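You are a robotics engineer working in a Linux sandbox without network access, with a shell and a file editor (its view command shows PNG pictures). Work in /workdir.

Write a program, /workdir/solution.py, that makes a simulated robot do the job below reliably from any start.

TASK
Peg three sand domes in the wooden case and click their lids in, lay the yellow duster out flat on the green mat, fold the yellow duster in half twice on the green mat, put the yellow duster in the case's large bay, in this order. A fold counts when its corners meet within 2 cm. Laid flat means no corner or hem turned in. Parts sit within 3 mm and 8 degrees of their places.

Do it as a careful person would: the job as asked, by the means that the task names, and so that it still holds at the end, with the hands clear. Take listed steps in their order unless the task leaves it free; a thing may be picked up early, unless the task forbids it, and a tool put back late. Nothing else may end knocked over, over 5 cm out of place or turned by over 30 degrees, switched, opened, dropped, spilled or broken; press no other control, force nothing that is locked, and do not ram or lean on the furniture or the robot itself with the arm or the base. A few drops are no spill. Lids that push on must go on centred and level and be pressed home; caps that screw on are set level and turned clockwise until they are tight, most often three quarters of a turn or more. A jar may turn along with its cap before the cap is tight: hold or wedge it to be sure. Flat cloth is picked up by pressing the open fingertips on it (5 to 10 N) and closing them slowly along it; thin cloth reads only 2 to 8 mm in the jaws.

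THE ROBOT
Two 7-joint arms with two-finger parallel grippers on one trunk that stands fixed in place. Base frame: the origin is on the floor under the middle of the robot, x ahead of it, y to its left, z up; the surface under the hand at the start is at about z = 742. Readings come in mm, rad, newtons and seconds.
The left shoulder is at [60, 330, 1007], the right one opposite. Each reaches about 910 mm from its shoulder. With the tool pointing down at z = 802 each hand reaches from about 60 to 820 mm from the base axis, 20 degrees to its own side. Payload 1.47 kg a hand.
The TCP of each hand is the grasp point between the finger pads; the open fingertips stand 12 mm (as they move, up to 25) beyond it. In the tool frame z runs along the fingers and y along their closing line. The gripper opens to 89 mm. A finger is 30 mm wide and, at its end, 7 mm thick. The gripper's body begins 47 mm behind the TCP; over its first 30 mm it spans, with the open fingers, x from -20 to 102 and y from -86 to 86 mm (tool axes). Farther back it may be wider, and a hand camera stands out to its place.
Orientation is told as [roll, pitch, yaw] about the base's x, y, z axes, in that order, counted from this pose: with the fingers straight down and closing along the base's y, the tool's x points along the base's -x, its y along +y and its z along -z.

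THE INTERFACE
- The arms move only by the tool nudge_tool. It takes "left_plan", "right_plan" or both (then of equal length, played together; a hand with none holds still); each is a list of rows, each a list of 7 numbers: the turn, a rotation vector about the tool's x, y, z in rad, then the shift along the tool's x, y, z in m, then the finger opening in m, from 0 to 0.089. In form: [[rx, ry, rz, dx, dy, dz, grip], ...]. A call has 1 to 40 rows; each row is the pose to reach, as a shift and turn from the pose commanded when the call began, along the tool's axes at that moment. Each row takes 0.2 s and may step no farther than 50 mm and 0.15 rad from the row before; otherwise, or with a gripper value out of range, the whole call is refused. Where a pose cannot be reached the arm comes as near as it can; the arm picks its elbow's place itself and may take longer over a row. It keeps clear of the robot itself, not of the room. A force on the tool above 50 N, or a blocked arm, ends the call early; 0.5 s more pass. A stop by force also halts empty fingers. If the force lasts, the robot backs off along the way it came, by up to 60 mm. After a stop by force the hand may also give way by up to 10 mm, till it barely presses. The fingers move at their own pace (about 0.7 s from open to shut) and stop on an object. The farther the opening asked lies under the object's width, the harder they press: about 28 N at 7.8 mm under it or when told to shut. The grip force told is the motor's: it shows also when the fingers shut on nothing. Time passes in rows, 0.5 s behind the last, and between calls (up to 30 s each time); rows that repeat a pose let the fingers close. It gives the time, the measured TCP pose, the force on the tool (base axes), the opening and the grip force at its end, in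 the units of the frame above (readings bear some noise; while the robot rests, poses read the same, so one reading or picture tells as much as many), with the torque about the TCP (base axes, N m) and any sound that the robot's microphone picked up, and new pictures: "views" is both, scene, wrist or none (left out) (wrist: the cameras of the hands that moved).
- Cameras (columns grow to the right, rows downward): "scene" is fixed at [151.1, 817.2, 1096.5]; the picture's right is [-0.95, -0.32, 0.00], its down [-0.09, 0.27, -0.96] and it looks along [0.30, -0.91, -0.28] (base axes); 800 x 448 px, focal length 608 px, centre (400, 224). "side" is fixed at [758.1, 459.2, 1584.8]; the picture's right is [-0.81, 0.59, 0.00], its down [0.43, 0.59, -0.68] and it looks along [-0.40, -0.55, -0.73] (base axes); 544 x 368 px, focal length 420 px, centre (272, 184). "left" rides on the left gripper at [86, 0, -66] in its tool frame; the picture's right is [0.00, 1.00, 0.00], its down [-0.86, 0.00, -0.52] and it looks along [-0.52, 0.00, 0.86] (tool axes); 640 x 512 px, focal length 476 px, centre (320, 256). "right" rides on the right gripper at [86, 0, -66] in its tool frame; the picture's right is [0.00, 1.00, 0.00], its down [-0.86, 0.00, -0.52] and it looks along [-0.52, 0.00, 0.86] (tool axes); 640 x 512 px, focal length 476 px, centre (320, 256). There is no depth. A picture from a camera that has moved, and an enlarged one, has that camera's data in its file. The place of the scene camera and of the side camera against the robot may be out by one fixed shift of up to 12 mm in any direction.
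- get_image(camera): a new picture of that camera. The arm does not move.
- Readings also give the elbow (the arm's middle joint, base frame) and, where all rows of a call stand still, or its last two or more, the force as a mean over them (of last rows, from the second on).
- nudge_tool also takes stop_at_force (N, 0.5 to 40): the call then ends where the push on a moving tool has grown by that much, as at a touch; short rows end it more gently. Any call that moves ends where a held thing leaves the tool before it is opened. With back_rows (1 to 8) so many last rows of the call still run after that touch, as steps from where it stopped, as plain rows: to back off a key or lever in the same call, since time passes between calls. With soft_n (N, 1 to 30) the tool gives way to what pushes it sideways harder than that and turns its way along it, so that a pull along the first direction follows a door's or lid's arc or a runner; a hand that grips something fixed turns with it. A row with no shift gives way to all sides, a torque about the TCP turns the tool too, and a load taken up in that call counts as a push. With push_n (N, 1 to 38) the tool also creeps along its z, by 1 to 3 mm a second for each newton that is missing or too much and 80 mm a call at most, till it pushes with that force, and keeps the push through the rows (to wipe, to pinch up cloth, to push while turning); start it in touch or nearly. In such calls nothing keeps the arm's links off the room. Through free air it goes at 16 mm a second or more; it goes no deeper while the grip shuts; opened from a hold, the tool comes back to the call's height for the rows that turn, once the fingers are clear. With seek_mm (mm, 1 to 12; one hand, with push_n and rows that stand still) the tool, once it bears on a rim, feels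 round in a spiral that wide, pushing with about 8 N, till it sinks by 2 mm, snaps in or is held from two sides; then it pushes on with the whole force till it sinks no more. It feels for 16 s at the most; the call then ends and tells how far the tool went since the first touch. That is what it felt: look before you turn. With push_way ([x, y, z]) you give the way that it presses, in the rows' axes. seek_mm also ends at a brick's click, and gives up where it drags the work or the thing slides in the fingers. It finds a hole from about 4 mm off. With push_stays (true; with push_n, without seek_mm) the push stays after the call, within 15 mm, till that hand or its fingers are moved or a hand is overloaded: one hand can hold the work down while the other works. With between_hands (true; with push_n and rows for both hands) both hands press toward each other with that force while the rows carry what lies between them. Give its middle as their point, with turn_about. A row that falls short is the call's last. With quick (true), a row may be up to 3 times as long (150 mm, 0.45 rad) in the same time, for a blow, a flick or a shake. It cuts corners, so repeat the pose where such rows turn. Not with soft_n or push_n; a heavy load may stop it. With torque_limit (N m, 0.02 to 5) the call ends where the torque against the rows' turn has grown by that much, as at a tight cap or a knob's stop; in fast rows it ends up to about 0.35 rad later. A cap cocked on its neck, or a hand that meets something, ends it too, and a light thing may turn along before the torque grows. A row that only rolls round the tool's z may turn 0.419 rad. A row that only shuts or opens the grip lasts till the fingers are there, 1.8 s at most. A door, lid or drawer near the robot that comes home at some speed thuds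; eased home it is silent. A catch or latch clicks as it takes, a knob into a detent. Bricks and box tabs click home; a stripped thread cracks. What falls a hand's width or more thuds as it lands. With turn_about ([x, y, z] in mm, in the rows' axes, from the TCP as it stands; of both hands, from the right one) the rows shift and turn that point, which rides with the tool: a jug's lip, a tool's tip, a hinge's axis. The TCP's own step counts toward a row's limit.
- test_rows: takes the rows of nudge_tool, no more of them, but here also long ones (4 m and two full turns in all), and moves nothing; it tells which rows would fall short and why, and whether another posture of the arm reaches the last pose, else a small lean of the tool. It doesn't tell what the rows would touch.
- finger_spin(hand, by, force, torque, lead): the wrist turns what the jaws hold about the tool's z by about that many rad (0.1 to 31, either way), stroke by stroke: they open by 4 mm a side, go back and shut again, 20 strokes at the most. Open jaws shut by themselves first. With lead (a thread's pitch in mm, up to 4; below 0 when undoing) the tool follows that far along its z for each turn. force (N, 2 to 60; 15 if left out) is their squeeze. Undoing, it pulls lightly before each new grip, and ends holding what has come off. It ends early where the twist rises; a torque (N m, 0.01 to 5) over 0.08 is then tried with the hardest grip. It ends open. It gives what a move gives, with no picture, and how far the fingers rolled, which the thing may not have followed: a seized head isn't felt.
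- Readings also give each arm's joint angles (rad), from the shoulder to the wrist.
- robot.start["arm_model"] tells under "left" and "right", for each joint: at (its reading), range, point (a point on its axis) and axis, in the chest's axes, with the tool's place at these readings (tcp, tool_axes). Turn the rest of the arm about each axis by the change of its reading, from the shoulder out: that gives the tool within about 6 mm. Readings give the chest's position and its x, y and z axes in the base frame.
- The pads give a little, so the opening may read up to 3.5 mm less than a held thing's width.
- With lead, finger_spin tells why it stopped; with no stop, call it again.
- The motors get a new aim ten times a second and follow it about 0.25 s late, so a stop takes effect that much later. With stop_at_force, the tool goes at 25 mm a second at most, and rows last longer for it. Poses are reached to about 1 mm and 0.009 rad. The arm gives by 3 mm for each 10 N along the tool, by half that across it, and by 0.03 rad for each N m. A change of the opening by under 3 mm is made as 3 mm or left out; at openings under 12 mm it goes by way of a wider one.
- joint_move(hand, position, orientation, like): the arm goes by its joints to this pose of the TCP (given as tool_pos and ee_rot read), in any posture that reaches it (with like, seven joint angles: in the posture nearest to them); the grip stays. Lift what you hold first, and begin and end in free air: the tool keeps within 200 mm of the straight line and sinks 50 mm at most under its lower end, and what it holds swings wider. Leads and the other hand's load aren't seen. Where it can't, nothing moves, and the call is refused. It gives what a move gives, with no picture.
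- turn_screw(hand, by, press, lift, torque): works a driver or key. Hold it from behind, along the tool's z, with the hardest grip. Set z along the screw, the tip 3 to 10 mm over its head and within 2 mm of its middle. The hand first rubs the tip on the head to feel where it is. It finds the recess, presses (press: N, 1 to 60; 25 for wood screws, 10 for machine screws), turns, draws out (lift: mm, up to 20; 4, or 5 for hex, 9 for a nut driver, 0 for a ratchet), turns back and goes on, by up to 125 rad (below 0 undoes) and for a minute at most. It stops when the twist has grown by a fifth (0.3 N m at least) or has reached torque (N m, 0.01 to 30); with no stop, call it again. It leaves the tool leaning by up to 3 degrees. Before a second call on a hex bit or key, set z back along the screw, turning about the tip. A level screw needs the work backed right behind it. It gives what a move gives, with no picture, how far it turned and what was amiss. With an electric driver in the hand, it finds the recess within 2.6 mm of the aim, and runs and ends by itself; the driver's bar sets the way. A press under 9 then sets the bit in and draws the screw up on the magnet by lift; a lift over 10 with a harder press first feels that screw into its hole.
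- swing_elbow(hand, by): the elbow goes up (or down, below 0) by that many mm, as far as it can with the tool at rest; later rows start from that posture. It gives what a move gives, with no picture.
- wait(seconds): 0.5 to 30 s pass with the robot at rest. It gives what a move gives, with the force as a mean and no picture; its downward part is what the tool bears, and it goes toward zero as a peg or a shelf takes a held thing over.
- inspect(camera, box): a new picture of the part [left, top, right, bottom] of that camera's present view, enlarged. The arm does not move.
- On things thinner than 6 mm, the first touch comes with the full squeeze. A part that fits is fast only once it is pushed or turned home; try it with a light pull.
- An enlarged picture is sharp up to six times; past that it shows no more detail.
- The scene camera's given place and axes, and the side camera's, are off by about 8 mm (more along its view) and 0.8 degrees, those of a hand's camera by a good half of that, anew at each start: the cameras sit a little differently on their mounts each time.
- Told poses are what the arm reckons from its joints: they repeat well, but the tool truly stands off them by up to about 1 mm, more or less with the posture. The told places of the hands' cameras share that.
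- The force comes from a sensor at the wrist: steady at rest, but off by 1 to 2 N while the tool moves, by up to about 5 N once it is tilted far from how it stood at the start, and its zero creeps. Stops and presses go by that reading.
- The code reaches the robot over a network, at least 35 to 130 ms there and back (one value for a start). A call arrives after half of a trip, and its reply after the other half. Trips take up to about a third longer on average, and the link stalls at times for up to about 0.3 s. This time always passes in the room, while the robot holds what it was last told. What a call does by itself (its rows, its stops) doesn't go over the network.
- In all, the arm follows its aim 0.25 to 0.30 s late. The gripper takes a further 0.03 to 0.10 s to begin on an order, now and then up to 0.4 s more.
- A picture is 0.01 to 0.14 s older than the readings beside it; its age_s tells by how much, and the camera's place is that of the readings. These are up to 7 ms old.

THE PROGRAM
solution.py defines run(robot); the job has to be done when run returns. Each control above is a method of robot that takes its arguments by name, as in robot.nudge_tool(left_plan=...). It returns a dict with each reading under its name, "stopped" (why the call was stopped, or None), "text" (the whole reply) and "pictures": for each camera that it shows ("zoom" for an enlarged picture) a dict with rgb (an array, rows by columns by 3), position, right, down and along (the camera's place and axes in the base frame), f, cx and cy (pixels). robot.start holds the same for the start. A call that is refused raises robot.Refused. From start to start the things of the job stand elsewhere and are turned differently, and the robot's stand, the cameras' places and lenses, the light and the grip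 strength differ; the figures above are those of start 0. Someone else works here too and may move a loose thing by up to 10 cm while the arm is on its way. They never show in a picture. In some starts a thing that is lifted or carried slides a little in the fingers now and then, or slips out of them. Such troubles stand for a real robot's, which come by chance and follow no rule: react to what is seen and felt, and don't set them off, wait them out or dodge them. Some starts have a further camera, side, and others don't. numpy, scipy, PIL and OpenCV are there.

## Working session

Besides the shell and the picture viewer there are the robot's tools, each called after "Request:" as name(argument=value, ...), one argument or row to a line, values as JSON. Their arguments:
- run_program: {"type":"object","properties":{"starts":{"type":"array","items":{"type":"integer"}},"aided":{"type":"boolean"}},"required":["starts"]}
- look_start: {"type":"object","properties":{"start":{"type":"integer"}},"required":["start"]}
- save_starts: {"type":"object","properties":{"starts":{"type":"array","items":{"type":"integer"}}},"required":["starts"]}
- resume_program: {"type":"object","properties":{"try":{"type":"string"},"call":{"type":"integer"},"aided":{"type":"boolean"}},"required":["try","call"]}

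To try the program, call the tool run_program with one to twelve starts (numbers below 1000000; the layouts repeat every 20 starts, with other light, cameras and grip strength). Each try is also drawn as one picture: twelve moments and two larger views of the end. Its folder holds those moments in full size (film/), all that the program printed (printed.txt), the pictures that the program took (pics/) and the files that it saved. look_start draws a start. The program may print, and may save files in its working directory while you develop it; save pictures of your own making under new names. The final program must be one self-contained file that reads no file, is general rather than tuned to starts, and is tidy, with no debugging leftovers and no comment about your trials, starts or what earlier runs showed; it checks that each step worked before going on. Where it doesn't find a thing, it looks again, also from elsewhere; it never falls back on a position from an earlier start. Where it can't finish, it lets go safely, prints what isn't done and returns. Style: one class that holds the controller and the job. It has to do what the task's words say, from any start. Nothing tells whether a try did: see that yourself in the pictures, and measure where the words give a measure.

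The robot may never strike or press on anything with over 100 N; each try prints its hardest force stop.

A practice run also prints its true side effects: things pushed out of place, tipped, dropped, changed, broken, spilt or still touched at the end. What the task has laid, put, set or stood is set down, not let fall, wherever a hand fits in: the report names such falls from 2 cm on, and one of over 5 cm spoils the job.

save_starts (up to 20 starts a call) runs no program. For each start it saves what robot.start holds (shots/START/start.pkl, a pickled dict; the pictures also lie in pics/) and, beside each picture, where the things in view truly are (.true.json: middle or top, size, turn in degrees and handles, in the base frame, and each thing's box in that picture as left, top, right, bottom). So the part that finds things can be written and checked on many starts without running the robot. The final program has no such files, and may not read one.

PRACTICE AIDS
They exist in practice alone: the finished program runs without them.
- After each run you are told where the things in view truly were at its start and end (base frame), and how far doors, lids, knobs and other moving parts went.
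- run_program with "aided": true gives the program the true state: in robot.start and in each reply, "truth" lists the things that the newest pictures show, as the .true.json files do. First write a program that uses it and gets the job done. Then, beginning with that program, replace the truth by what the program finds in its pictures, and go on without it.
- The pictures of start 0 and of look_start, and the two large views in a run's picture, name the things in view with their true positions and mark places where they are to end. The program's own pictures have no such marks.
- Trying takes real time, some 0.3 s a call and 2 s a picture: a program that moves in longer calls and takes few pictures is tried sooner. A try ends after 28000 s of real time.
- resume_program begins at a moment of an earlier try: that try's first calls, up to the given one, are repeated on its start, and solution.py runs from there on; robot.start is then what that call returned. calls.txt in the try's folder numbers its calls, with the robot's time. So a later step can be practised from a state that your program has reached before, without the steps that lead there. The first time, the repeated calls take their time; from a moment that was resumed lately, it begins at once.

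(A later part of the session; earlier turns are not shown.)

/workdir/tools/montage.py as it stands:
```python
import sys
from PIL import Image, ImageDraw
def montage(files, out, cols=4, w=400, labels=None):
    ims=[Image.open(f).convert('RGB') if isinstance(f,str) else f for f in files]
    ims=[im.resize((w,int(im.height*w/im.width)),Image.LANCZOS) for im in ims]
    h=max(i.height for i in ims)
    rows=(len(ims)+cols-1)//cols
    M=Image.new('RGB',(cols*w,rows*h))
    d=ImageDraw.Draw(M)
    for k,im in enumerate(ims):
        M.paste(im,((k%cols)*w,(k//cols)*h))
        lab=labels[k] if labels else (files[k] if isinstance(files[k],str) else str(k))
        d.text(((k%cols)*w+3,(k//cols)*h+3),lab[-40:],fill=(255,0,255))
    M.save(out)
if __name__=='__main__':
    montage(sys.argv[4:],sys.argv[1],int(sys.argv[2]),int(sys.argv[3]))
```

```bash
cd /workdir && cut -c1-210 runs/018_start0/log.txt | head -70; echo; grep -n "lid\|handle\|press\|collar\|TROU" runs/018_start17/log.txt | grep -v OVER | cut -c1-230 | head -48
```

```text
   2.0 ELBOW [  54.  -494.9 1254.1] [ 1.319 -0.712 -0.728  2.107 -0.449  1.602 -2.431]
   8.5 PIC p02_A_right
  12.9 PIC p04_B_right
  16.1 PIC p06_C_right
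  19.8 PIC p08_C_right
  19.8 CAL [-0.4, 3.8, -1.0, -1.0, 4.9, 2.2, 1.5, -3.3, 2.2, 5.9, 5.2, -5.3, -2.2, 4.1, 1.8] [0.41 0.4  0.54 0.64 0.41 0.43 0.6  0.57]
  19.8 mat [ 193. -606.] near 330.0
  23.6 OVER case [389.021  50.163   0.   ] board [ 3.7145e+02  2.4177e+02 -5.0000e-02] 0.8 {'dome': [[303, 273], [373, 269], [451, 258]], 'lid': [[247, 292], [283, 295], [302, 213], [448, 198], [468, 282], [467
  28.0 top dome [304.7 269.3 765.9] tilt 0.2 az 1.96 match 0.73 score 100 ('true', [306.0, 269.0, 768.0], 0)
  31.0 both dome [304.5 269.6 768. ] tilt 0.1 az -1.39 match 0.65 score 181 ('true', [306.0, 269.0, 768.0], 0)
  31.0 grasp yaw -4.81 pitch 0.00 off 1.0 depth 9.0 gap 9.0 cost 2.6
  39.1 gripped l [304.5, 270.7, 781.9] o[-4.81, -0.0, 0.0] F[-0.1, -0.2, 0.0] w40.8 ff26.7
  45.2 held [-0.1  0.3 -0.7] dome [275.5 -18.3 829.3] tilt 1.2 az 0.22 match 0.48 score 45 ('true', [306.0, 269.0, 768.0], 0)
  45.2 other dome [275.5 -18.4 829.6] tilt 0.8 az -0.07 match 0.53 score 54 ('true', [306.0, 269.0, 768.0], 0)
  45.2 target [ 0.4  0.7 -0. ] peg [277.  -17.9 755.3] tilt 0.0 az 1.62 match 0.54 score 31 
  48.8 STOPPED stopped in row 5 (left hand): the force on the tool changed by as much as was asked; the commanded pose now lies on the row's line, as far along as the tool got []
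  48.8 on peg [-0.  -0.3  0.6] l [275.6, -17.9, 779.8] o[-3.14, 0.03, 0.0] F[0.3, -0.3, 0.2] w40.8 ff26.5
  50.4 pushed [ 0.3 -0.6  0.5] l [275.9, -18.2, 779.7] o[-3.14, 0.03, 0.0] F[-2.3, 3.5, 13.9] w40.8 ff26.1
  59.5 seat [-0.5  1.   0.1] dome [276.1 -17.6 766.1] tilt 0.6 az -0.78 match 0.51 score 133 ('true', [306.0, 269.0, 768.0], 0)
  62.4 OVER case [388.811  49.828  -0.   ] board [ 3.7142e+02  2.4158e+02 -5.0000e-02] 0.8 {'dome': [[372, 269], [451, 257]], 'lid': [[246, 291], [301, 212], [448, 197], [468, 282], [467, 233]]}
  69.3 top dome [372.5 265.6 765.9] tilt 0.2 az 2.57 match 0.71 score 97 ('true', [374.0, 266.0, 768.0], 0)
  72.9 both dome [372.3 265.9 768.2] tilt 0.2 az -1.17 match 0.64 score 178 ('true', [374.0, 266.0, 768.0], 0)
  72.9 grasp yaw -3.34 pitch 0.00 off 0.0 depth 9.0 gap 9.2 cost 0.0
  80.9 gripped l [372.7, 266.8, 783.5] o[-3.34, -0.0, 0.0] F[-0.3, -0.3, 0.3] w40.4 ff25.8
  85.6 held [-0.1  0.3 -0.4] dome [277.4  49.  828. ] tilt 0.7 az 3.09 match 0.60 score 67 ('true', [277.0, -18.0, 766.0], 0)
  85.6 other dome [277.5  49.  828.2] tilt 0.6 az 3.05 match 0.60 score 68 ('true', [277.0, -18.0, 766.0], 0)
  85.6 target [ 0.2  0.1 -0. ] peg [276.8  50.  755.3] tilt 0.0 az 0.10 match 0.40 score 16 
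  89.0 STOPPED stopped in row 5 (left hand): the force on the tool changed by as much as was asked; the commanded pose now lies on the row's line, as far along as the tool got []
  89.0 on peg [ 0.4 -0.   7.5] l [277.5, 50.4, 788.4] o[-3.14, -0.0, -0.0] F[0.0, 0.0, -0.9] w40.4 ff26.3
 106.5 pushed [ 1.5 -0.1  0. ] l [278.6, 50.3, 780.9] o[-3.13, -0.0, -0.0] F[-3.5, 1.3, 7.0] w40.4 ff26.0 the left tool went since the first touch: [1.1, 0.2, -0.4]
 117.3 seat [ 3.6  1.  -0.2] dome [280.2  51.  765.8] tilt 0.5 az -1.13 match 0.53 score 138 ('true', [277.0, -18.0, 766.0], 0)
 120.3 OVER case [ 3.92317e+02  5.03550e+01 -2.00000e-03] board [ 3.7153e+02  2.4165e+02 -5.0000e-02] 0.8 {'dome': [[451, 258]], 'lid': [[246, 291], [301, 212], [448, 198], [466, 233]]}
 126.8 top dome [448.7 254.6 765.7] tilt 0.2 az 2.94 match 0.71 score 96 ('true', [450.0, 255.0, 768.0], 0)
 129.5 both dome [448.7 254.9 768.3] tilt 0.2 az -1.58 match 0.64 score 178 ('true', [450.0, 255.0, 768.0], 0)
 129.5 grasp yaw -3.73 pitch 0.00 off 0.0 depth 9.0 gap 9.2 cost 0.1
 137.1 gripped l [449.5, 254.7, 782.1] o[-3.73, 0.0, 0.0] F[0.0, -0.1, -0.1] w40.8 ff18.8
 141.9 held [ 0.3  0.1 -0. ] dome [280.1 117.8 828.2] tilt 0.5 az -2.98 match 0.56 score 60 ('true', [281.0, 51.0, 766.0], 0)
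 141.9 other dome [280.2 117.8 828.4] tilt 0.3 az 2.94 match 0.56 score 61 ('true', [281.0, 51.0, 766.0], 0)
 141.9 target [ 1.2 -0.4  0. ] peg [280.7 118.5 755.3] tilt 0.1 az 0.10 match 0.44 score 20 
 145.2 STOPPED stopped in row 5 (left hand): the force on the tool changed by as much as was asked; the commanded pose now lies on the row's line, as far along as the tool got []
 145.2 on peg [ 1.2 -0.4  7.5] l [282.4, 118.2, 787.2] o[-3.14, -0.01, 0.0] F[-0.1, -0.2, -0.7] w40.8 ff19.3
 162.6 pushed [-0.6  1.  -0.3] l [280.6, 119.6, 779.4] o[-3.16, -0.01, 0.01] F[-5.3, -0.2, 11.0] w40.8 ff18.7 the left tool went since the first touch: [-1.1, 1.5, -2.5]
 172.5 seat [1.8 2.2 0.2] dome [281.2 121.1 766.2] tilt 0.6 az -0.36 match 0.54 score 144 ('true', [281.0, 51.0, 766.0], 0)
 172.5 domes True
 175.3 OVER case [ 3.93042e+02  5.16270e+01 -9.00000e-03] board [ 3.7174e+02  2.4155e+02 -5.0000e-02] 0.8 {'dome': [], 'lid': [[246, 291], [301, 211], [448, 197]]}
 180.8 short left 23.7 0.008 ['left hand out of reach, approached as far as the arm can: row 8 (row 8: the arm would meet the robot']
 180.8 top lid [245.1 291.7 749.6] tilt 0.3 az 1.78 match 0.87 score 117 ('true', [246.0, 292.0, 748.0], 0)
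 183.4 short left 66.8 0.674 ['left hand out of reach, approached as far as the arm can: row 1 (row 1: the arm would meet the robot']
 183.4 TROUBLE a hand fell short of its aim
 186.9 OVER case [ 3.93093e+02  5.15050e+01 -9.00000e-03] board [ 3.7185e+02  2.4150e+02 -5.0000e-02] 0.8 {'dome': [], 'lid': [[247, 290], [301, 212], [448, 197]]}
 191.9 short left 23.2 0.011 ['left hand out of reach, approached as far as the arm can: row 8 (row 8: the arm would meet the robot']
 191.9 top lid [245.2 291.7 749.4] tilt 0.3 az -0.71 match 0.88 score 118 ('true', [246.0, 292.0, 748.0], 0)
 194.3 short left 66.3 0.691 ['left hand out of reach, approached as far as the arm can: row 1 (row 1: the arm would meet the robot']
 194.3 TROUBLE a hand fell short of its aim
 197.8 OVER case [ 3.92891e+02  5.16340e+01 -9.00000e-03] board [ 3.7177e+02  2.4159e+02 -5.0000e-02] 0.8 {'dome': [], 'lid': [[246, 290], [301, 212], [448, 197]]}
 203.1 short left 23.1 0.011 ['left hand out of reach, approached as far as the arm can: row 8 (row 8: the arm would meet the robot']
 203.1 top lid [245.  291.7 749.8] tilt 0.2 az 2.59 match 0.88 score 118 ('true', [246.0, 292.0, 748.0], 0)
 205.6 short left 66.6 1.003 ['left hand out of reach, approached as far as the arm can: row 1 (row 1: the arm would meet the robot']
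 205.6 TROUBLE a hand fell short of its aim
 209.1 OVER case [ 3.92916e+02  5.16840e+01 -1.00000e-02] board [ 3.7163e+02  2.4168e+02 -5.0000e-02] 0.8 {'dome': [], 'lid': [[245, 291], [301, 212], [448, 198]]}
 214.8 short left 27.9 0.008 ['left hand out of reach, approached as far as the arm can: row 8 (row 8: the arm would meet the robot']
 214.8 top lid [245.2 291.7 749.5] tilt 0.2 az -0.84 match 0.87 score 117 ('true', [246.0, 292.0, 748.0], 0)
 217.3 short left 68.9 0.693 ['left hand out of reach, approached as far as the arm can: row 1 (row 1: the arm would meet the robot']
 217.3 TROUBLE a hand fell short of its aim
 220.8 OVER case [ 3.92905e+02  5.14810e+01 -9.00000e-03] board [ 3.7162e+02  2.4145e+02 -5.0000e-02] 0.81 {'dome': [], 'lid': [[246, 291], [301, 212], [448, 198]]}
 226.0 short left 23.2 0.008 ['left hand out of reach, approached as far as the arm can: row 8 (row 8: the arm would meet the robot']
 226.0 top lid [245.1 291.8 749.5] tilt 0.2 az 0.96 match 0.87 score 115 ('true', [246.0, 292.0, 748.0], 0)
 228.3 short left 66.9 0.69 ['left hand out of reach, approached as far as the arm can: row 1 (row 1: the arm would meet the robot']
 228.3 TROUBLE a hand fell short of its aim
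 231.8 OVER case [ 3.92692e+02  5.12920e+01 -8.00000e-03] board [ 3.7142e+02  2.4121e+02 -5.0000e-02] 0.8 {'dome': [], 'lid': [[246, 291], [301, 212], [447, 197]]}

46: 157.0 top lid [577.5 212.4 746.6] tilt 148.3 az 0.86 match 0.70 score 71 ('true', [578.0, 212.0, 748.0], 148)
47: 161.8 both lid [577.5 212.5 746.8] tilt 147.8 az 0.86 match 0.69 score 151 ('true', [578.0, 212.0, 748.0], 148)
52: 177.2 TROUBLE stopped in row 18 (left hand): the held thing left the tool; the commanded pose is now the measured one
54: 186.3 top lid [341.6 290.7 749.4] tilt 0.9 az -2.28 match 0.91 score 123 ('true', [342.0, 291.0, 748.0], 0)
55: 189.7 both lid [341.6 290.6 748.9] tilt 0.2 az -2.87 match 0.77 score 209 ('true', [342.0, 291.0, 748.0], 0)
58: 201.9 held [-0.1  0.6 -0.2] lid [379.3 -19.8 816.8] tilt 2.5 az 1.63 match 0.39 score 23 ('true', [463.0, 187.0, 749.0], 74)
59: 201.9 other lid [379.6 -20.1 817.1] tilt 0.2 az -0.76 match 0.56 score 51 ('true', [463.0, 187.0, 749.0], 74)
61: 203.4 held [ 0.  -0.1 -0.1] lid [378.  -18.7 817.2] tilt 0.6 az -1.11 match 0.57 score 52 ('true', [463.0, 187.0, 749.0], 74)
62: 203.4 other lid [378.  -18.7 817.2] tilt 0.5 az -1.09 match 0.57 score 53 ('true', [463.0, 187.0, 749.0], 74)
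64: 206.0 in collar [ 0.   0.  -3.2] l [372.9, -18.1, 809.2] o[-3.14, 0.01, -0.01] F[0.3, -0.4, 0.1] w14.3 ff17.6
65: 213.7 seat [-3.1  0.8 -3.5] lid [375.8 -18.6 782.8] tilt 16.5 az 0.91 match 0.30 score 36 ('true', [463.0, 187.0, 749.0], 74)
67: 221.4 top lid [564.1 292.3 749.1] tilt 1.2 az -1.88 match 0.93 score 127 ('true', [565.0, 292.0, 748.0], 0)
68: 224.9 both lid [564.1 292.3 748.6] tilt 0.1 az -2.58 match 0.77 score 211 ('true', [565.0, 292.0, 748.0], 0)
71: 238.2 held [-0.2  0.6 -0.5] lid [377.9 -20.  817.2] tilt 1.1 az -1.06 match 0.46 score 35 ('true', [378.0, -18.0, 786.0], 0)
72: 238.2 other lid [377.9 -20.2 817.3] tilt 0.7 az -0.71 match 0.42 score 27 ('true', [378.0, -18.0, 786.0], 0)
74: 239.7 held [0.4 0.  0.2] lid [377.8 -18.4 817.3] tilt 0.3 az 1.93 match 0.49 score 39 ('true', [378.0, -18.0, 786.0], 0)
75: 239.7 other lid [378.1 -18.4 817.5] tilt 0.2 az 1.74 match 0.48 score 38 ('true', [378.0, -18.0, 786.0], 0)
78: 242.4 in collar [ 1.7 -0.4  6.1] l [388.3, -18.1, 819.5] o[-3.14, 0.01, -0.01] F[0.3, -0.3, -0.4] w14.3 ff17.2 heard: snap
80: 259.6 TROUBLE a lid does not enter its collar
84: 277.9 top lid [610.5 221.1 749. ] tilt 1.2 az -2.26 match 0.91 score 124 ('true', [611.0, 221.0, 748.0], 0)
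85: 281.0 both lid [610.6 221.  748.5] tilt 0.2 az 2.52 match 0.76 score 208 ('true', [611.0, 221.0, 748.0], 0)
88: 294.3 held [-0.2  0.7 -0.3] lid [377.7 -19.5 815.9] tilt 0.8 az -0.59 match 0.59 score 55 ('true', [378.0, -18.0, 785.0], 0)
89: 294.3 other lid [377.8 -19.6 816. ] tilt 0.6 az -0.09 match 0.59 score 54 ('true', [378.0, -18.0, 785.0], 0)
92: 296.9 in collar [1.3 0.1 6.7] l [379.1, -17.4, 819.5] o[-3.14, 0.02, -0.01] F[0.8, -0.1, 0.1] w14.0 ff17.0
94: 314.4 TROUBLE a lid does not enter its collar
98: 334.4 top lid [705.6  55.3 748.8] tilt 1.0 az -2.18 match 0.93 score 127 ('true', [706.0, 56.0, 748.0], 0)
99: 337.8 both lid [705.7  55.4 748.7] tilt 0.3 az -2.32 match 0.77 score 213 ('true', [706.0, 56.0, 748.0], 0)
102: 350.7 held [ 0.1  0.5 -0.3] lid [376.6 -19.5 818. ] tilt 0.8 az -0.57 match 0.53 score 46 ('true', [378.0, -17.0, 785.0], 0)
103: 350.7 other lid [376.8 -19.5 818.3] tilt 0.6 az -0.67 match 0.54 score 46 ('true', [378.0, -17.0, 785.0], 0)
105: 352.0 held [-0.2 -0.1 -0.1] lid [377.  -17.9 816.8] tilt 0.5 az 2.44 match 0.57 score 52 ('true', [378.0, -17.0, 785.0], 0)
106: 352.0 other lid [377.  -17.9 816.8] tilt 0.5 az 2.29 match 0.59 score 55 ('true', [378.0, -17.0, 785.0], 0)
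109: 354.6 in collar [ 0.6 -0.7  7. ] l [374.9, -17.8, 819.3] o[-3.14, 0.01, -0.01] F[0.8, -0.3, -0.4] w14.0 ff17.1
111: 371.9 TROUBLE a lid does not enter its collar
115: 390.2 top lid [609.5 222.1 749.2] tilt 1.3 az -2.33 match 0.92 score 126 ('true', [610.0, 222.0, 748.0], 0)
116: 393.4 both lid [609.7 222.1 748.8] tilt 0.2 az -2.63 match 0.74 score 206 ('true', [610.0, 222.0, 748.0], 0)
119: 405.7 held [-0.4  0.3 -0.5] lid [377.2 -17.8 816.8] tilt 5.6 az 0.82 match 0.33 score 13 ('true', [377.0, -17.0, 785.0], 0)
120: 405.7 other lid [377.1 -18.3 817. ] tilt 0.8 az -0.24 match 0.60 score 56 ('true', [377.0, -17.0, 785.0], 0)
122: 407.1 held [ 0.4 -0.3  0.1] lid [376.9 -17.3 816.7] tilt 0.4 az 0.18 match 0.59 score 54 ('true', [377.0, -17.0, 785.0], 0)
123: 407.1 other lid [377.1 -17.2 816.9] tilt 0.3 az 0.34 match 0.59 score 54 ('true', [377.0, -17.0, 785.0], 0)
126: 409.7 in collar [ 1.8 -0.3  6.6] l [377.9, -16.8, 818.8] o[-3.14, 0.01, 0.0] F[0.8, -0.1, -0.9] w14.0 ff17.0
128: 426.9 TROUBLE a lid does not enter its collar
131: 445.4 top lid [704.7  52.4 749.1] tilt 0.4 az -2.47 match 0.94 score 112 ('true', [705.0, 52.0, 748.0], 0)
132: 448.6 both lid [704.6  52.2 748.7] tilt 0.2 az -2.51 match 0.76 score 211 ('true', [705.0, 52.0, 748.0], 0)
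135: 461.6 held [ 0.1  0.7 -0.2] lid [375.7 -17.5 817.1] tilt 0.8 az -0.81 match 0.54 score 47 ('true', [376.0, -16.0, 785.0], 0)
136: 461.6 other lid [375.9 -17.6 817.3] tilt 0.6 az -0.65 match 0.55 score 48 ('true', [376.0, -16.0, 785.0], 0)
139: 464.1 in collar [ 1.1 -1.3  6.7] l [373.7, -16.9, 818.6] o[-3.14, 0.01, -0.0] F[1.0, -0.1, -1.0] w14.0 ff17.7
141: 481.3 TROUBLE a lid does not enter its collar
144: 499.7 top lid [607.1 227.5 749.4] tilt 1.1 az -2.25 match 0.92 score 125 ('true', [608.0, 227.0, 748.0], 0)
```

```bash
cd /workdir && grep -n -A7 "grasp yaw" runs/018_start17/log.txt | sed -n 25,33p | cut -c1-220; grep "on peg\|pushed\|target\|in collar\|sought\|TROU\|short" runs/018_start9/log.txt runs/018_start17/log.txt | cut -d: -f2 | cut -c1-170 | awk '$1<260'; ls runs/018_start17/*lidseat*.png runs/018_start17/*lidaim*.png | head -8;  python3 tools/montage.py tmp/a.png 4 480 $(ls runs/018_start17/*domeaim*.png | head -2) $(ls runs/018_start17/*domeseat*.png | head -2) $(ls runs/018_start17/*lidaim*.png | head -2) $(ls runs/018_start17/*lidseat*.png | head -2)
```

```text
41- 137.8 on peg [-0.4 -0.   0.1] l [373.8, 117.6, 779.6] o[-3.14, 0.03, 0.01] F[0.4, 0.0, 0.6] w40.5 ff19.4
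42- 139.3 pushed [-0.2  0.1 -0.2] l [374.0, 117.7, 779.3] o[-3.14, 0.03, 0.01] F[-3.6, 0.7, 11.3] w40.5 ff18.9
--
48: 161.8 grasp yaw -2.26 pitch 0.00 off -9.6 depth 3.2 gap 1.6 cost 2.0
49- 170.5 gripped l [584.1, 219.7, 768.6] o[-2.26, 0.0, 0.0] F[0.1, -0.2, -0.3] w14.3 ff17.2
50- 172.9 set down at [611. 260. 742.] yaw -4.47 tip 1.10 tilt 1.48 drop -1.6
51- 177.2 STOPPED stopped in row 18 (left hand): the held thing left the tool; the commanded pose is now the measured one []
52- 177.2 TROUBLE stopped in row 18 (left hand): the held thing left the tool; the commanded pose is now the measured one
53- 181.2 OVER case [4.90922e+02 4.91290e+01 2.00000e-03] board [454.8  249.36  -0.  ] 0.84 {'dome': [], 'lid': [[343, 290], [566, 291], [464, 189]]}
  44.9 target [-0.1  1.1 -0. ] peg [277.9  81.7 755.3] tilt 0.0 az 0.24 match 0.64 score 41 
  46.3 target [ 0.2  0.4 -0. ] peg [278.2  82.2 755.3] tilt 0.0 az -0.13 match 0.63 score 40 
  49.9 on peg [ 1.1 -0.2  1.1] l [282.1, 81.9, 780.5] o[-3.14, -0.25, -0.0] F[-0.2, 0.3, -0.2] w40.8 ff24.8
  51.5 pushed [ 1.1 -0.7  0.2] l [282.1, 81.4, 779.6] o[-3.14, -0.25, 0.0] F[-0.6, 3.6, 13.8] w40.8 ff24.6
  86.3 target [ 0.4  1.  -0. ] peg [278.2 150.3 755.3] tilt 0.0 az 1.36 match 0.55 score 32 
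  90.0 on peg [ 0.3 -0.2  0.4] l [277.9, 150.0, 780.9] o[-3.14, 0.0, 0.01] F[0.3, 0.6, 0.8] w41.2 ff25.1
  91.6 pushed [ 0.5 -0.4  0.2] l [278.1, 149.8, 780.7] o[-3.14, 0.0, 0.01] F[-3.5, 3.7, 12.4] w41.2 ff24.4
 124.7 target [ 0.1  0.  -0. ] peg [278.  218.  755.3] tilt 0.0 az 1.46 match 0.58 score 35 
 128.4 on peg [0.1 0.  0.5] l [277.7, 217.7, 779.8] o[-3.14, 0.01, 0.0] F[-0.3, 0.1, 1.6] w40.8 ff24.0
 130.0 pushed [ 0.4 -0.1  0.2] l [278.0, 217.6, 779.5] o[-3.14, 0.01, 0.0] F[-1.8, 1.6, 12.3] w40.8 ff24.1
 163.8 target [-0.1  0.6 -0. ] dome [277.9  81.6 766. ] tilt 0.1 az -0.17 match 0.57 score 62 ('true', [278.0, 82.0, 766.0], 0)
 166.5 in collar [-0.  -0.3 -0.7] l [272.1, 81.4, 813.2] o[-3.14, -0.18, -0.0] F[0.1, 0.6, -0.7] w14.4 ff24.4
 183.6 sought [-2.1  1.6 -2.8] l [270.0, 83.3, 811.1] o[-3.11, -0.17, -0.0] F[0.5, 2.4, 9.2] w14.4 ff24.9 the left tool went since the first touch
 215.9 target [-0.3  1.3 -0. ] dome [274.6  84.  766. ] tilt 0.1 az -0.24 match 0.55 score 57 ('true', [275.0, 84.0, 766.0], 0)
 217.2 target [-0.2  0.  -0. ] dome [274.4  84.1 766. ] tilt 0.1 az -0.10 match 0.55 score 57 ('true', [275.0, 84.0, 766.0], 0)
 218.6 target [ 0.5 -0.2 -0. ] dome [274.9  83.8 766. ] tilt 0.1 az -0.13 match 0.54 score 55 ('true', [275.0, 84.0, 766.0], 0)
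 221.2 in collar [ 0.2 -0.3  7. ] l [275.6, 87.3, 821.9] o[-3.15, 0.01, -0.13] F[-0.7, 0.2, 0.6] w12.8 ff16.3
 238.3 sought [ 1.  -1.1  6.7] l [276.4, 86.5, 821.6] o[-3.15, 0.0, -0.13] F[-2.2, 2.8, 9.0] w12.8 ff16.6 the left tool went since the first touch
 238.3 TROUBLE a lid does not enter its collar
  51.9 target [-0.4  0.8  0. ] peg [377.4 -18.3 755.3] tilt 0.0 az 1.17 match 0.59 score 36 
  55.6 on peg [ 0.6 -0.3  1.2] l [377.0, -18.9, 780.6] o[-3.14, 0.03, 0.03] F[-0.1, 0.2, 0.6] w40.8 ff17.6
  57.2 pushed [ 0.7 -0.2  0.8] l [377.1, -18.8, 780.2] o[-3.14, 0.04, 0.02] F[-5.2, 3.6, 13.0] w40.8 ff17.7
  93.1 target [-0.4  0.6 -0. ] peg [377.7  49.7 755.3] tilt 0.0 az 1.60 match 0.61 score 38 
  96.9 on peg [ 0.1 -0.1  0.2] l [377.5, 50.0, 781.0] o[-3.14, 0.02, -0.0] F[-0.2, -0.4, 0.0] w40.8 ff19.3
  98.5 pushed [ 0.3 -0.3 -0.8] l [377.7, 49.8, 780.0] o[-3.14, 0.02, -0.0] F[-5.0, 3.0, 14.0] w40.8 ff19.6
 134.0 target [-0.3  0.  -0. ] peg [377.9 117.5 755.3] tilt 0.0 az -0.74 match 0.59 score 36 
 137.8 on peg [-0.4 -0.   0.1] l [373.8, 117.6, 779.6] o[-3.14, 0.03, 0.01] F[0.4, 0.0, 0.6] w40.5 ff19.4
 139.3 pushed [-0.2  0.1 -0.2] l [374.0, 117.7, 779.3] o[-3.14, 0.03, 0.01] F[-3.6, 0.7, 11.3] w40.5 ff18.9
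 177.2 TROUBLE stopped in row 18 (left hand)
 201.9 target [-1.2  0.6 -0. ] dome [377.6 -18.8 766. ] tilt 0.1 az -0.42 match 0.69 score 86 ('true', [379.0, -18.0, 766.0], 0)
 203.4 target [ 0.   0.1 -0. ] dome [377.7 -18.8 766. ] tilt 0.1 az -0.75 match 0.70 score 88 ('true', [379.0, -18.0, 766.0], 0)
 206.0 in collar [ 0.   0.  -3.2] l [372.9, -18.1, 809.2] o[-3.14, 0.01, -0.01] F[0.3, -0.4, 0.1] w14.3 ff17.6
 238.2 target [-0.6  0.9 -0. ] dome [377.4 -18.4 766. ] tilt 0.0 az -0.39 match 0.63 score 73 ('true', [378.0, -18.0, 766.0], 0)
 239.7 target [ 0.1 -0.  -0. ] dome [377.5 -18.4 766. ] tilt 0.1 az -0.32 match 0.63 score 74 ('true', [378.0, -18.0, 766.0], 0)
 242.4 in collar [ 1.7 -0.4  6.1] l [388.3, -18.1, 819.5] o[-3.14, 0.01, -0.01] F[0.3, -0.3, -0.4] w14.3 ff17.2 heard
 259.6 sought [ 1.9 -1.8  3.4] l [388.5, -19.5, 816.8] o[-3.14, 0.02, -0.01] F[2.6, 0.3, 8.5] w13.5 ff16.8 the left tool went since the first touch
 259.6 TROUBLE a lid does not enter its collar
runs/018_start17/p38_lidaim_left.png
runs/018_start17/p39_lidaim_left.png
runs/018_start17/p40_lidseat_left.png
runs/018_start17/p41_lidseat_left.png
runs/018_start17/p46_lidaim_left.png
runs/018_start17/p47_lidaim_left.png
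runs/018_start17/p52_lidaim_left.png
runs/018_start17/p57_lidaim_left.png
```

View /workdir/tmp/a.png

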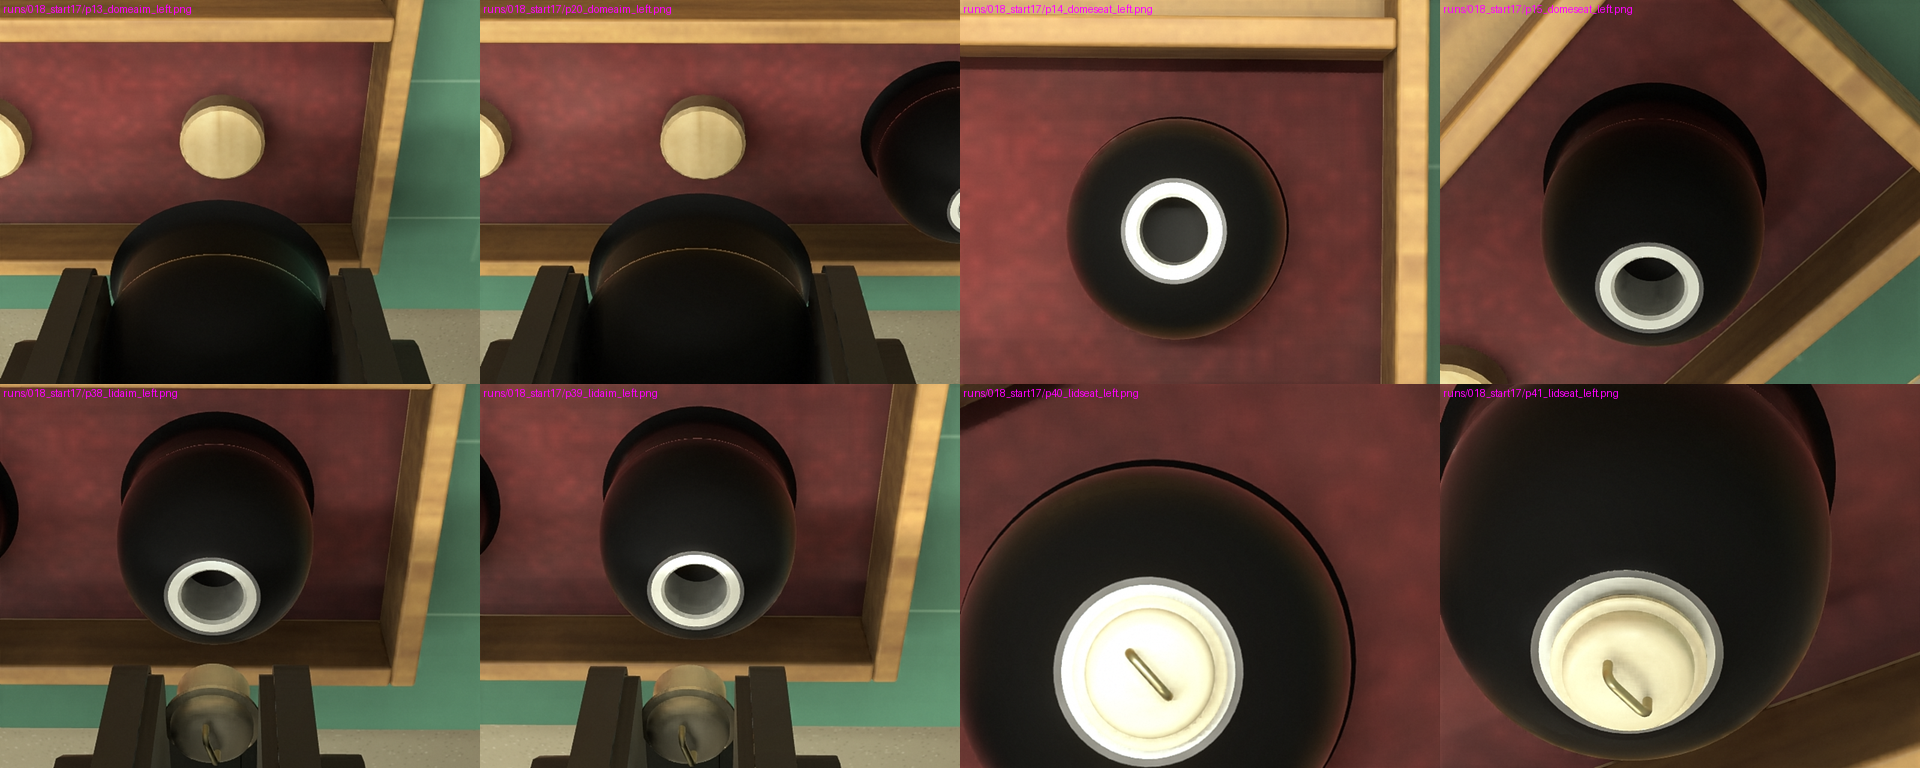

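```bash
cd /workdir && python3 - <<'E'
import json,numpy as np
L=[json.loads(l) for l in open('runs/018_start0/track.txt')]
for r in L:
    if 83<r['t']<108 or 139<r['t']<146 or 174<r['t']<185: print(r['t'],r['left_tool_pos'],r['left_ee_rot'],r['left_joint angles'],r['left_elbow'],[t[:260] for t in r['text'] if 'joint' not in t and 'hardest' not in t and not t.startswith('stop')])
L=[json.loads(l) for l in open('runs/018_start17/track.txt')]
for r in L:
    if 200<r['t']<208 or 168<r['t']<178: print(r['t'],r['left_tool_pos'],r['left_ee_rot'],r['left_width'],r['left_finger_force'])
print(list(L[0]))
E
sed -n 40,46p runs/018_start0/calls.txt | cut -c1-300
```

```text
85.6 [277.5, 49.4, 842.9] [0.002, 0.009, 3.141] [-0.906, 0.667, 1.817, 2.569, -0.838, 0.951, 1.543] [205.9, 433.1, 1245.0] []
87.5 [277.8, 50.4, 801.7] [0.005, 0.0, -3.142] [-0.777, 0.621, 1.614, 2.592, -0.916, 0.819, 1.573] [217.1, 410.9, 1247.0] []
89.0 [277.5, 50.4, 788.4] [0.005, 0.0, -3.142] [-0.719, 0.602, 1.538, 2.595, -0.942, 0.771, 1.588] [220.9, 400.9, 1247.3] []
106.5 [278.6, 50.3, 780.9] [0.004, -0.004, -3.128] [-0.677, 0.562, 1.482, 2.595, -0.922, 0.723, 1.581] [218.2, 389.8, 1251.9] ['the left tool went since the first touch: [1.1, 0.2, -0.4]']
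107.9 [279.9, 50.8, 780.7] [0.003, 0.0, -3.138] [-0.679, 0.562, 1.482, 2.595, -0.925, 0.724, 1.571] [217.0, 390.1, 1252.1] []
139.3 [449.4, 254.4, 853.6] [-0.003, -0.002, 2.552] [-1.403, 0.791, 1.686, 2.4, -0.927, 1.093, 0.29] [145.0, 522.9, 1217.0] []
141.9 [280.5, 117.9, 841.9] [-0.002, 0.003, -3.14] [-1.398, 0.616, 2.108, 2.744, -0.705, 0.881, 1.302] [130.0, 467.9, 1261.9] []
143.7 [282.3, 118.1, 800.8] [-0.003, -0.007, -3.14] [-1.283, 0.466, 1.927, 2.768, -0.717, 0.689, 1.281] [139.9, 426.0, 1277.0] []
145.2 [282.4, 118.2, 787.2] [-0.003, -0.009, -3.141] [-1.218, 0.403, 1.848, 2.775, -0.71, 0.614, 1.269] [141.9, 408.0, 1282.0] []
175.3 [392.5, 178.8, 1180.3] [0.002, 0.545, 1.572] [-1.197, 1.29, 2.4, 1.957, -0.651, 1.66, -0.389] [191.9, 569.0, 1125.0] []
180.8 [251.5, 321.0, 890.5] [0.002, 0.543, 1.672] [-2.525, 1.855, 1.92, 2.936, -0.817, 1.627, -0.963] [-145.1, 536.0, 942.1] ["left hand out of reach, approached as far as the arm can: row 8 (row 8: the arm would meet the robot's body; short by 23.0 mm and 0.0 rad)"]
183.4 [251.4, 320.8, 890.5] [0.003, 0.534, 1.682] [-2.525, 1.85, 1.929, 2.939, -0.817, 1.625, -0.951] [-144.9, 536.0, 944.0] ["left hand out of reach, approached as far as the arm can: row 1 (row 1: the arm would meet the robot's body; short by 16.0 mm and 0.157 rad)"]
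184.4 [251.5, 320.9, 890.6] [0.003, 0.534, 1.682] [-2.525, 1.852, 1.929, 2.939, -0.817, 1.625, -0.951] [-144.9, 536.0, 944.0] []
168.5 [584.3, 220.0, 768.6] [0.002, 0.003, -2.258] 21.6 0.1
170.5 [584.1, 219.7, 768.6] [0.002, 0.003, -2.258] 14.3 17.2
171.5 [584.6, 219.7, 780.2] [0.002, 0.003, -2.258] 14.3 17.4
172.9 [584.0, 219.8, 842.6] [0.002, 0.003, -2.258] 14.3 17.9
177.2 [603.7, 262.7, 842.4] [0.47, 0.77, 2.447] 7.3 0.0
201.9 [374.6, -19.3, 838.8] [-0.003, 0.002, -3.138] 14.3 18.1
203.4 [373.0, -18.0, 838.8] [-0.003, 0.002, -3.138] 14.3 18.1
205.0 [372.4, -18.2, 816.2] [0.007, 0.004, -3.138] 14.3 17.1
206.0 [372.9, -18.1, 809.2] [0.005, 0.004, -3.138] 14.3 17.6
207.8 [372.7, -18.2, 809.2] [0.005, 0.005, -3.138] 22.7 0.1
['stopped', 'text', 't', 'left_tool_pos', 'left_ee_rot', 'left_wrist_force', 'left_wrist_torque', 'left_width', 'left_finger_force', 'left_joint angles', 'left_elbow', 'right_tool_pos', 'right_ee_rot', 'right_wrist_force', 'right_wrist_torque', 'right_width', 'right_finger_force', 'right_joint angles', 'right_elbow', 'chest position', 'chest axes']
40 62.4 s nudge_tool
41 62.5 s get_image
42 69.3 s nudge_tool
43 69.3 s get_image
44 69.7 s inspect
45 72.9 s nudge_tool
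46 72.9 s inspect
```

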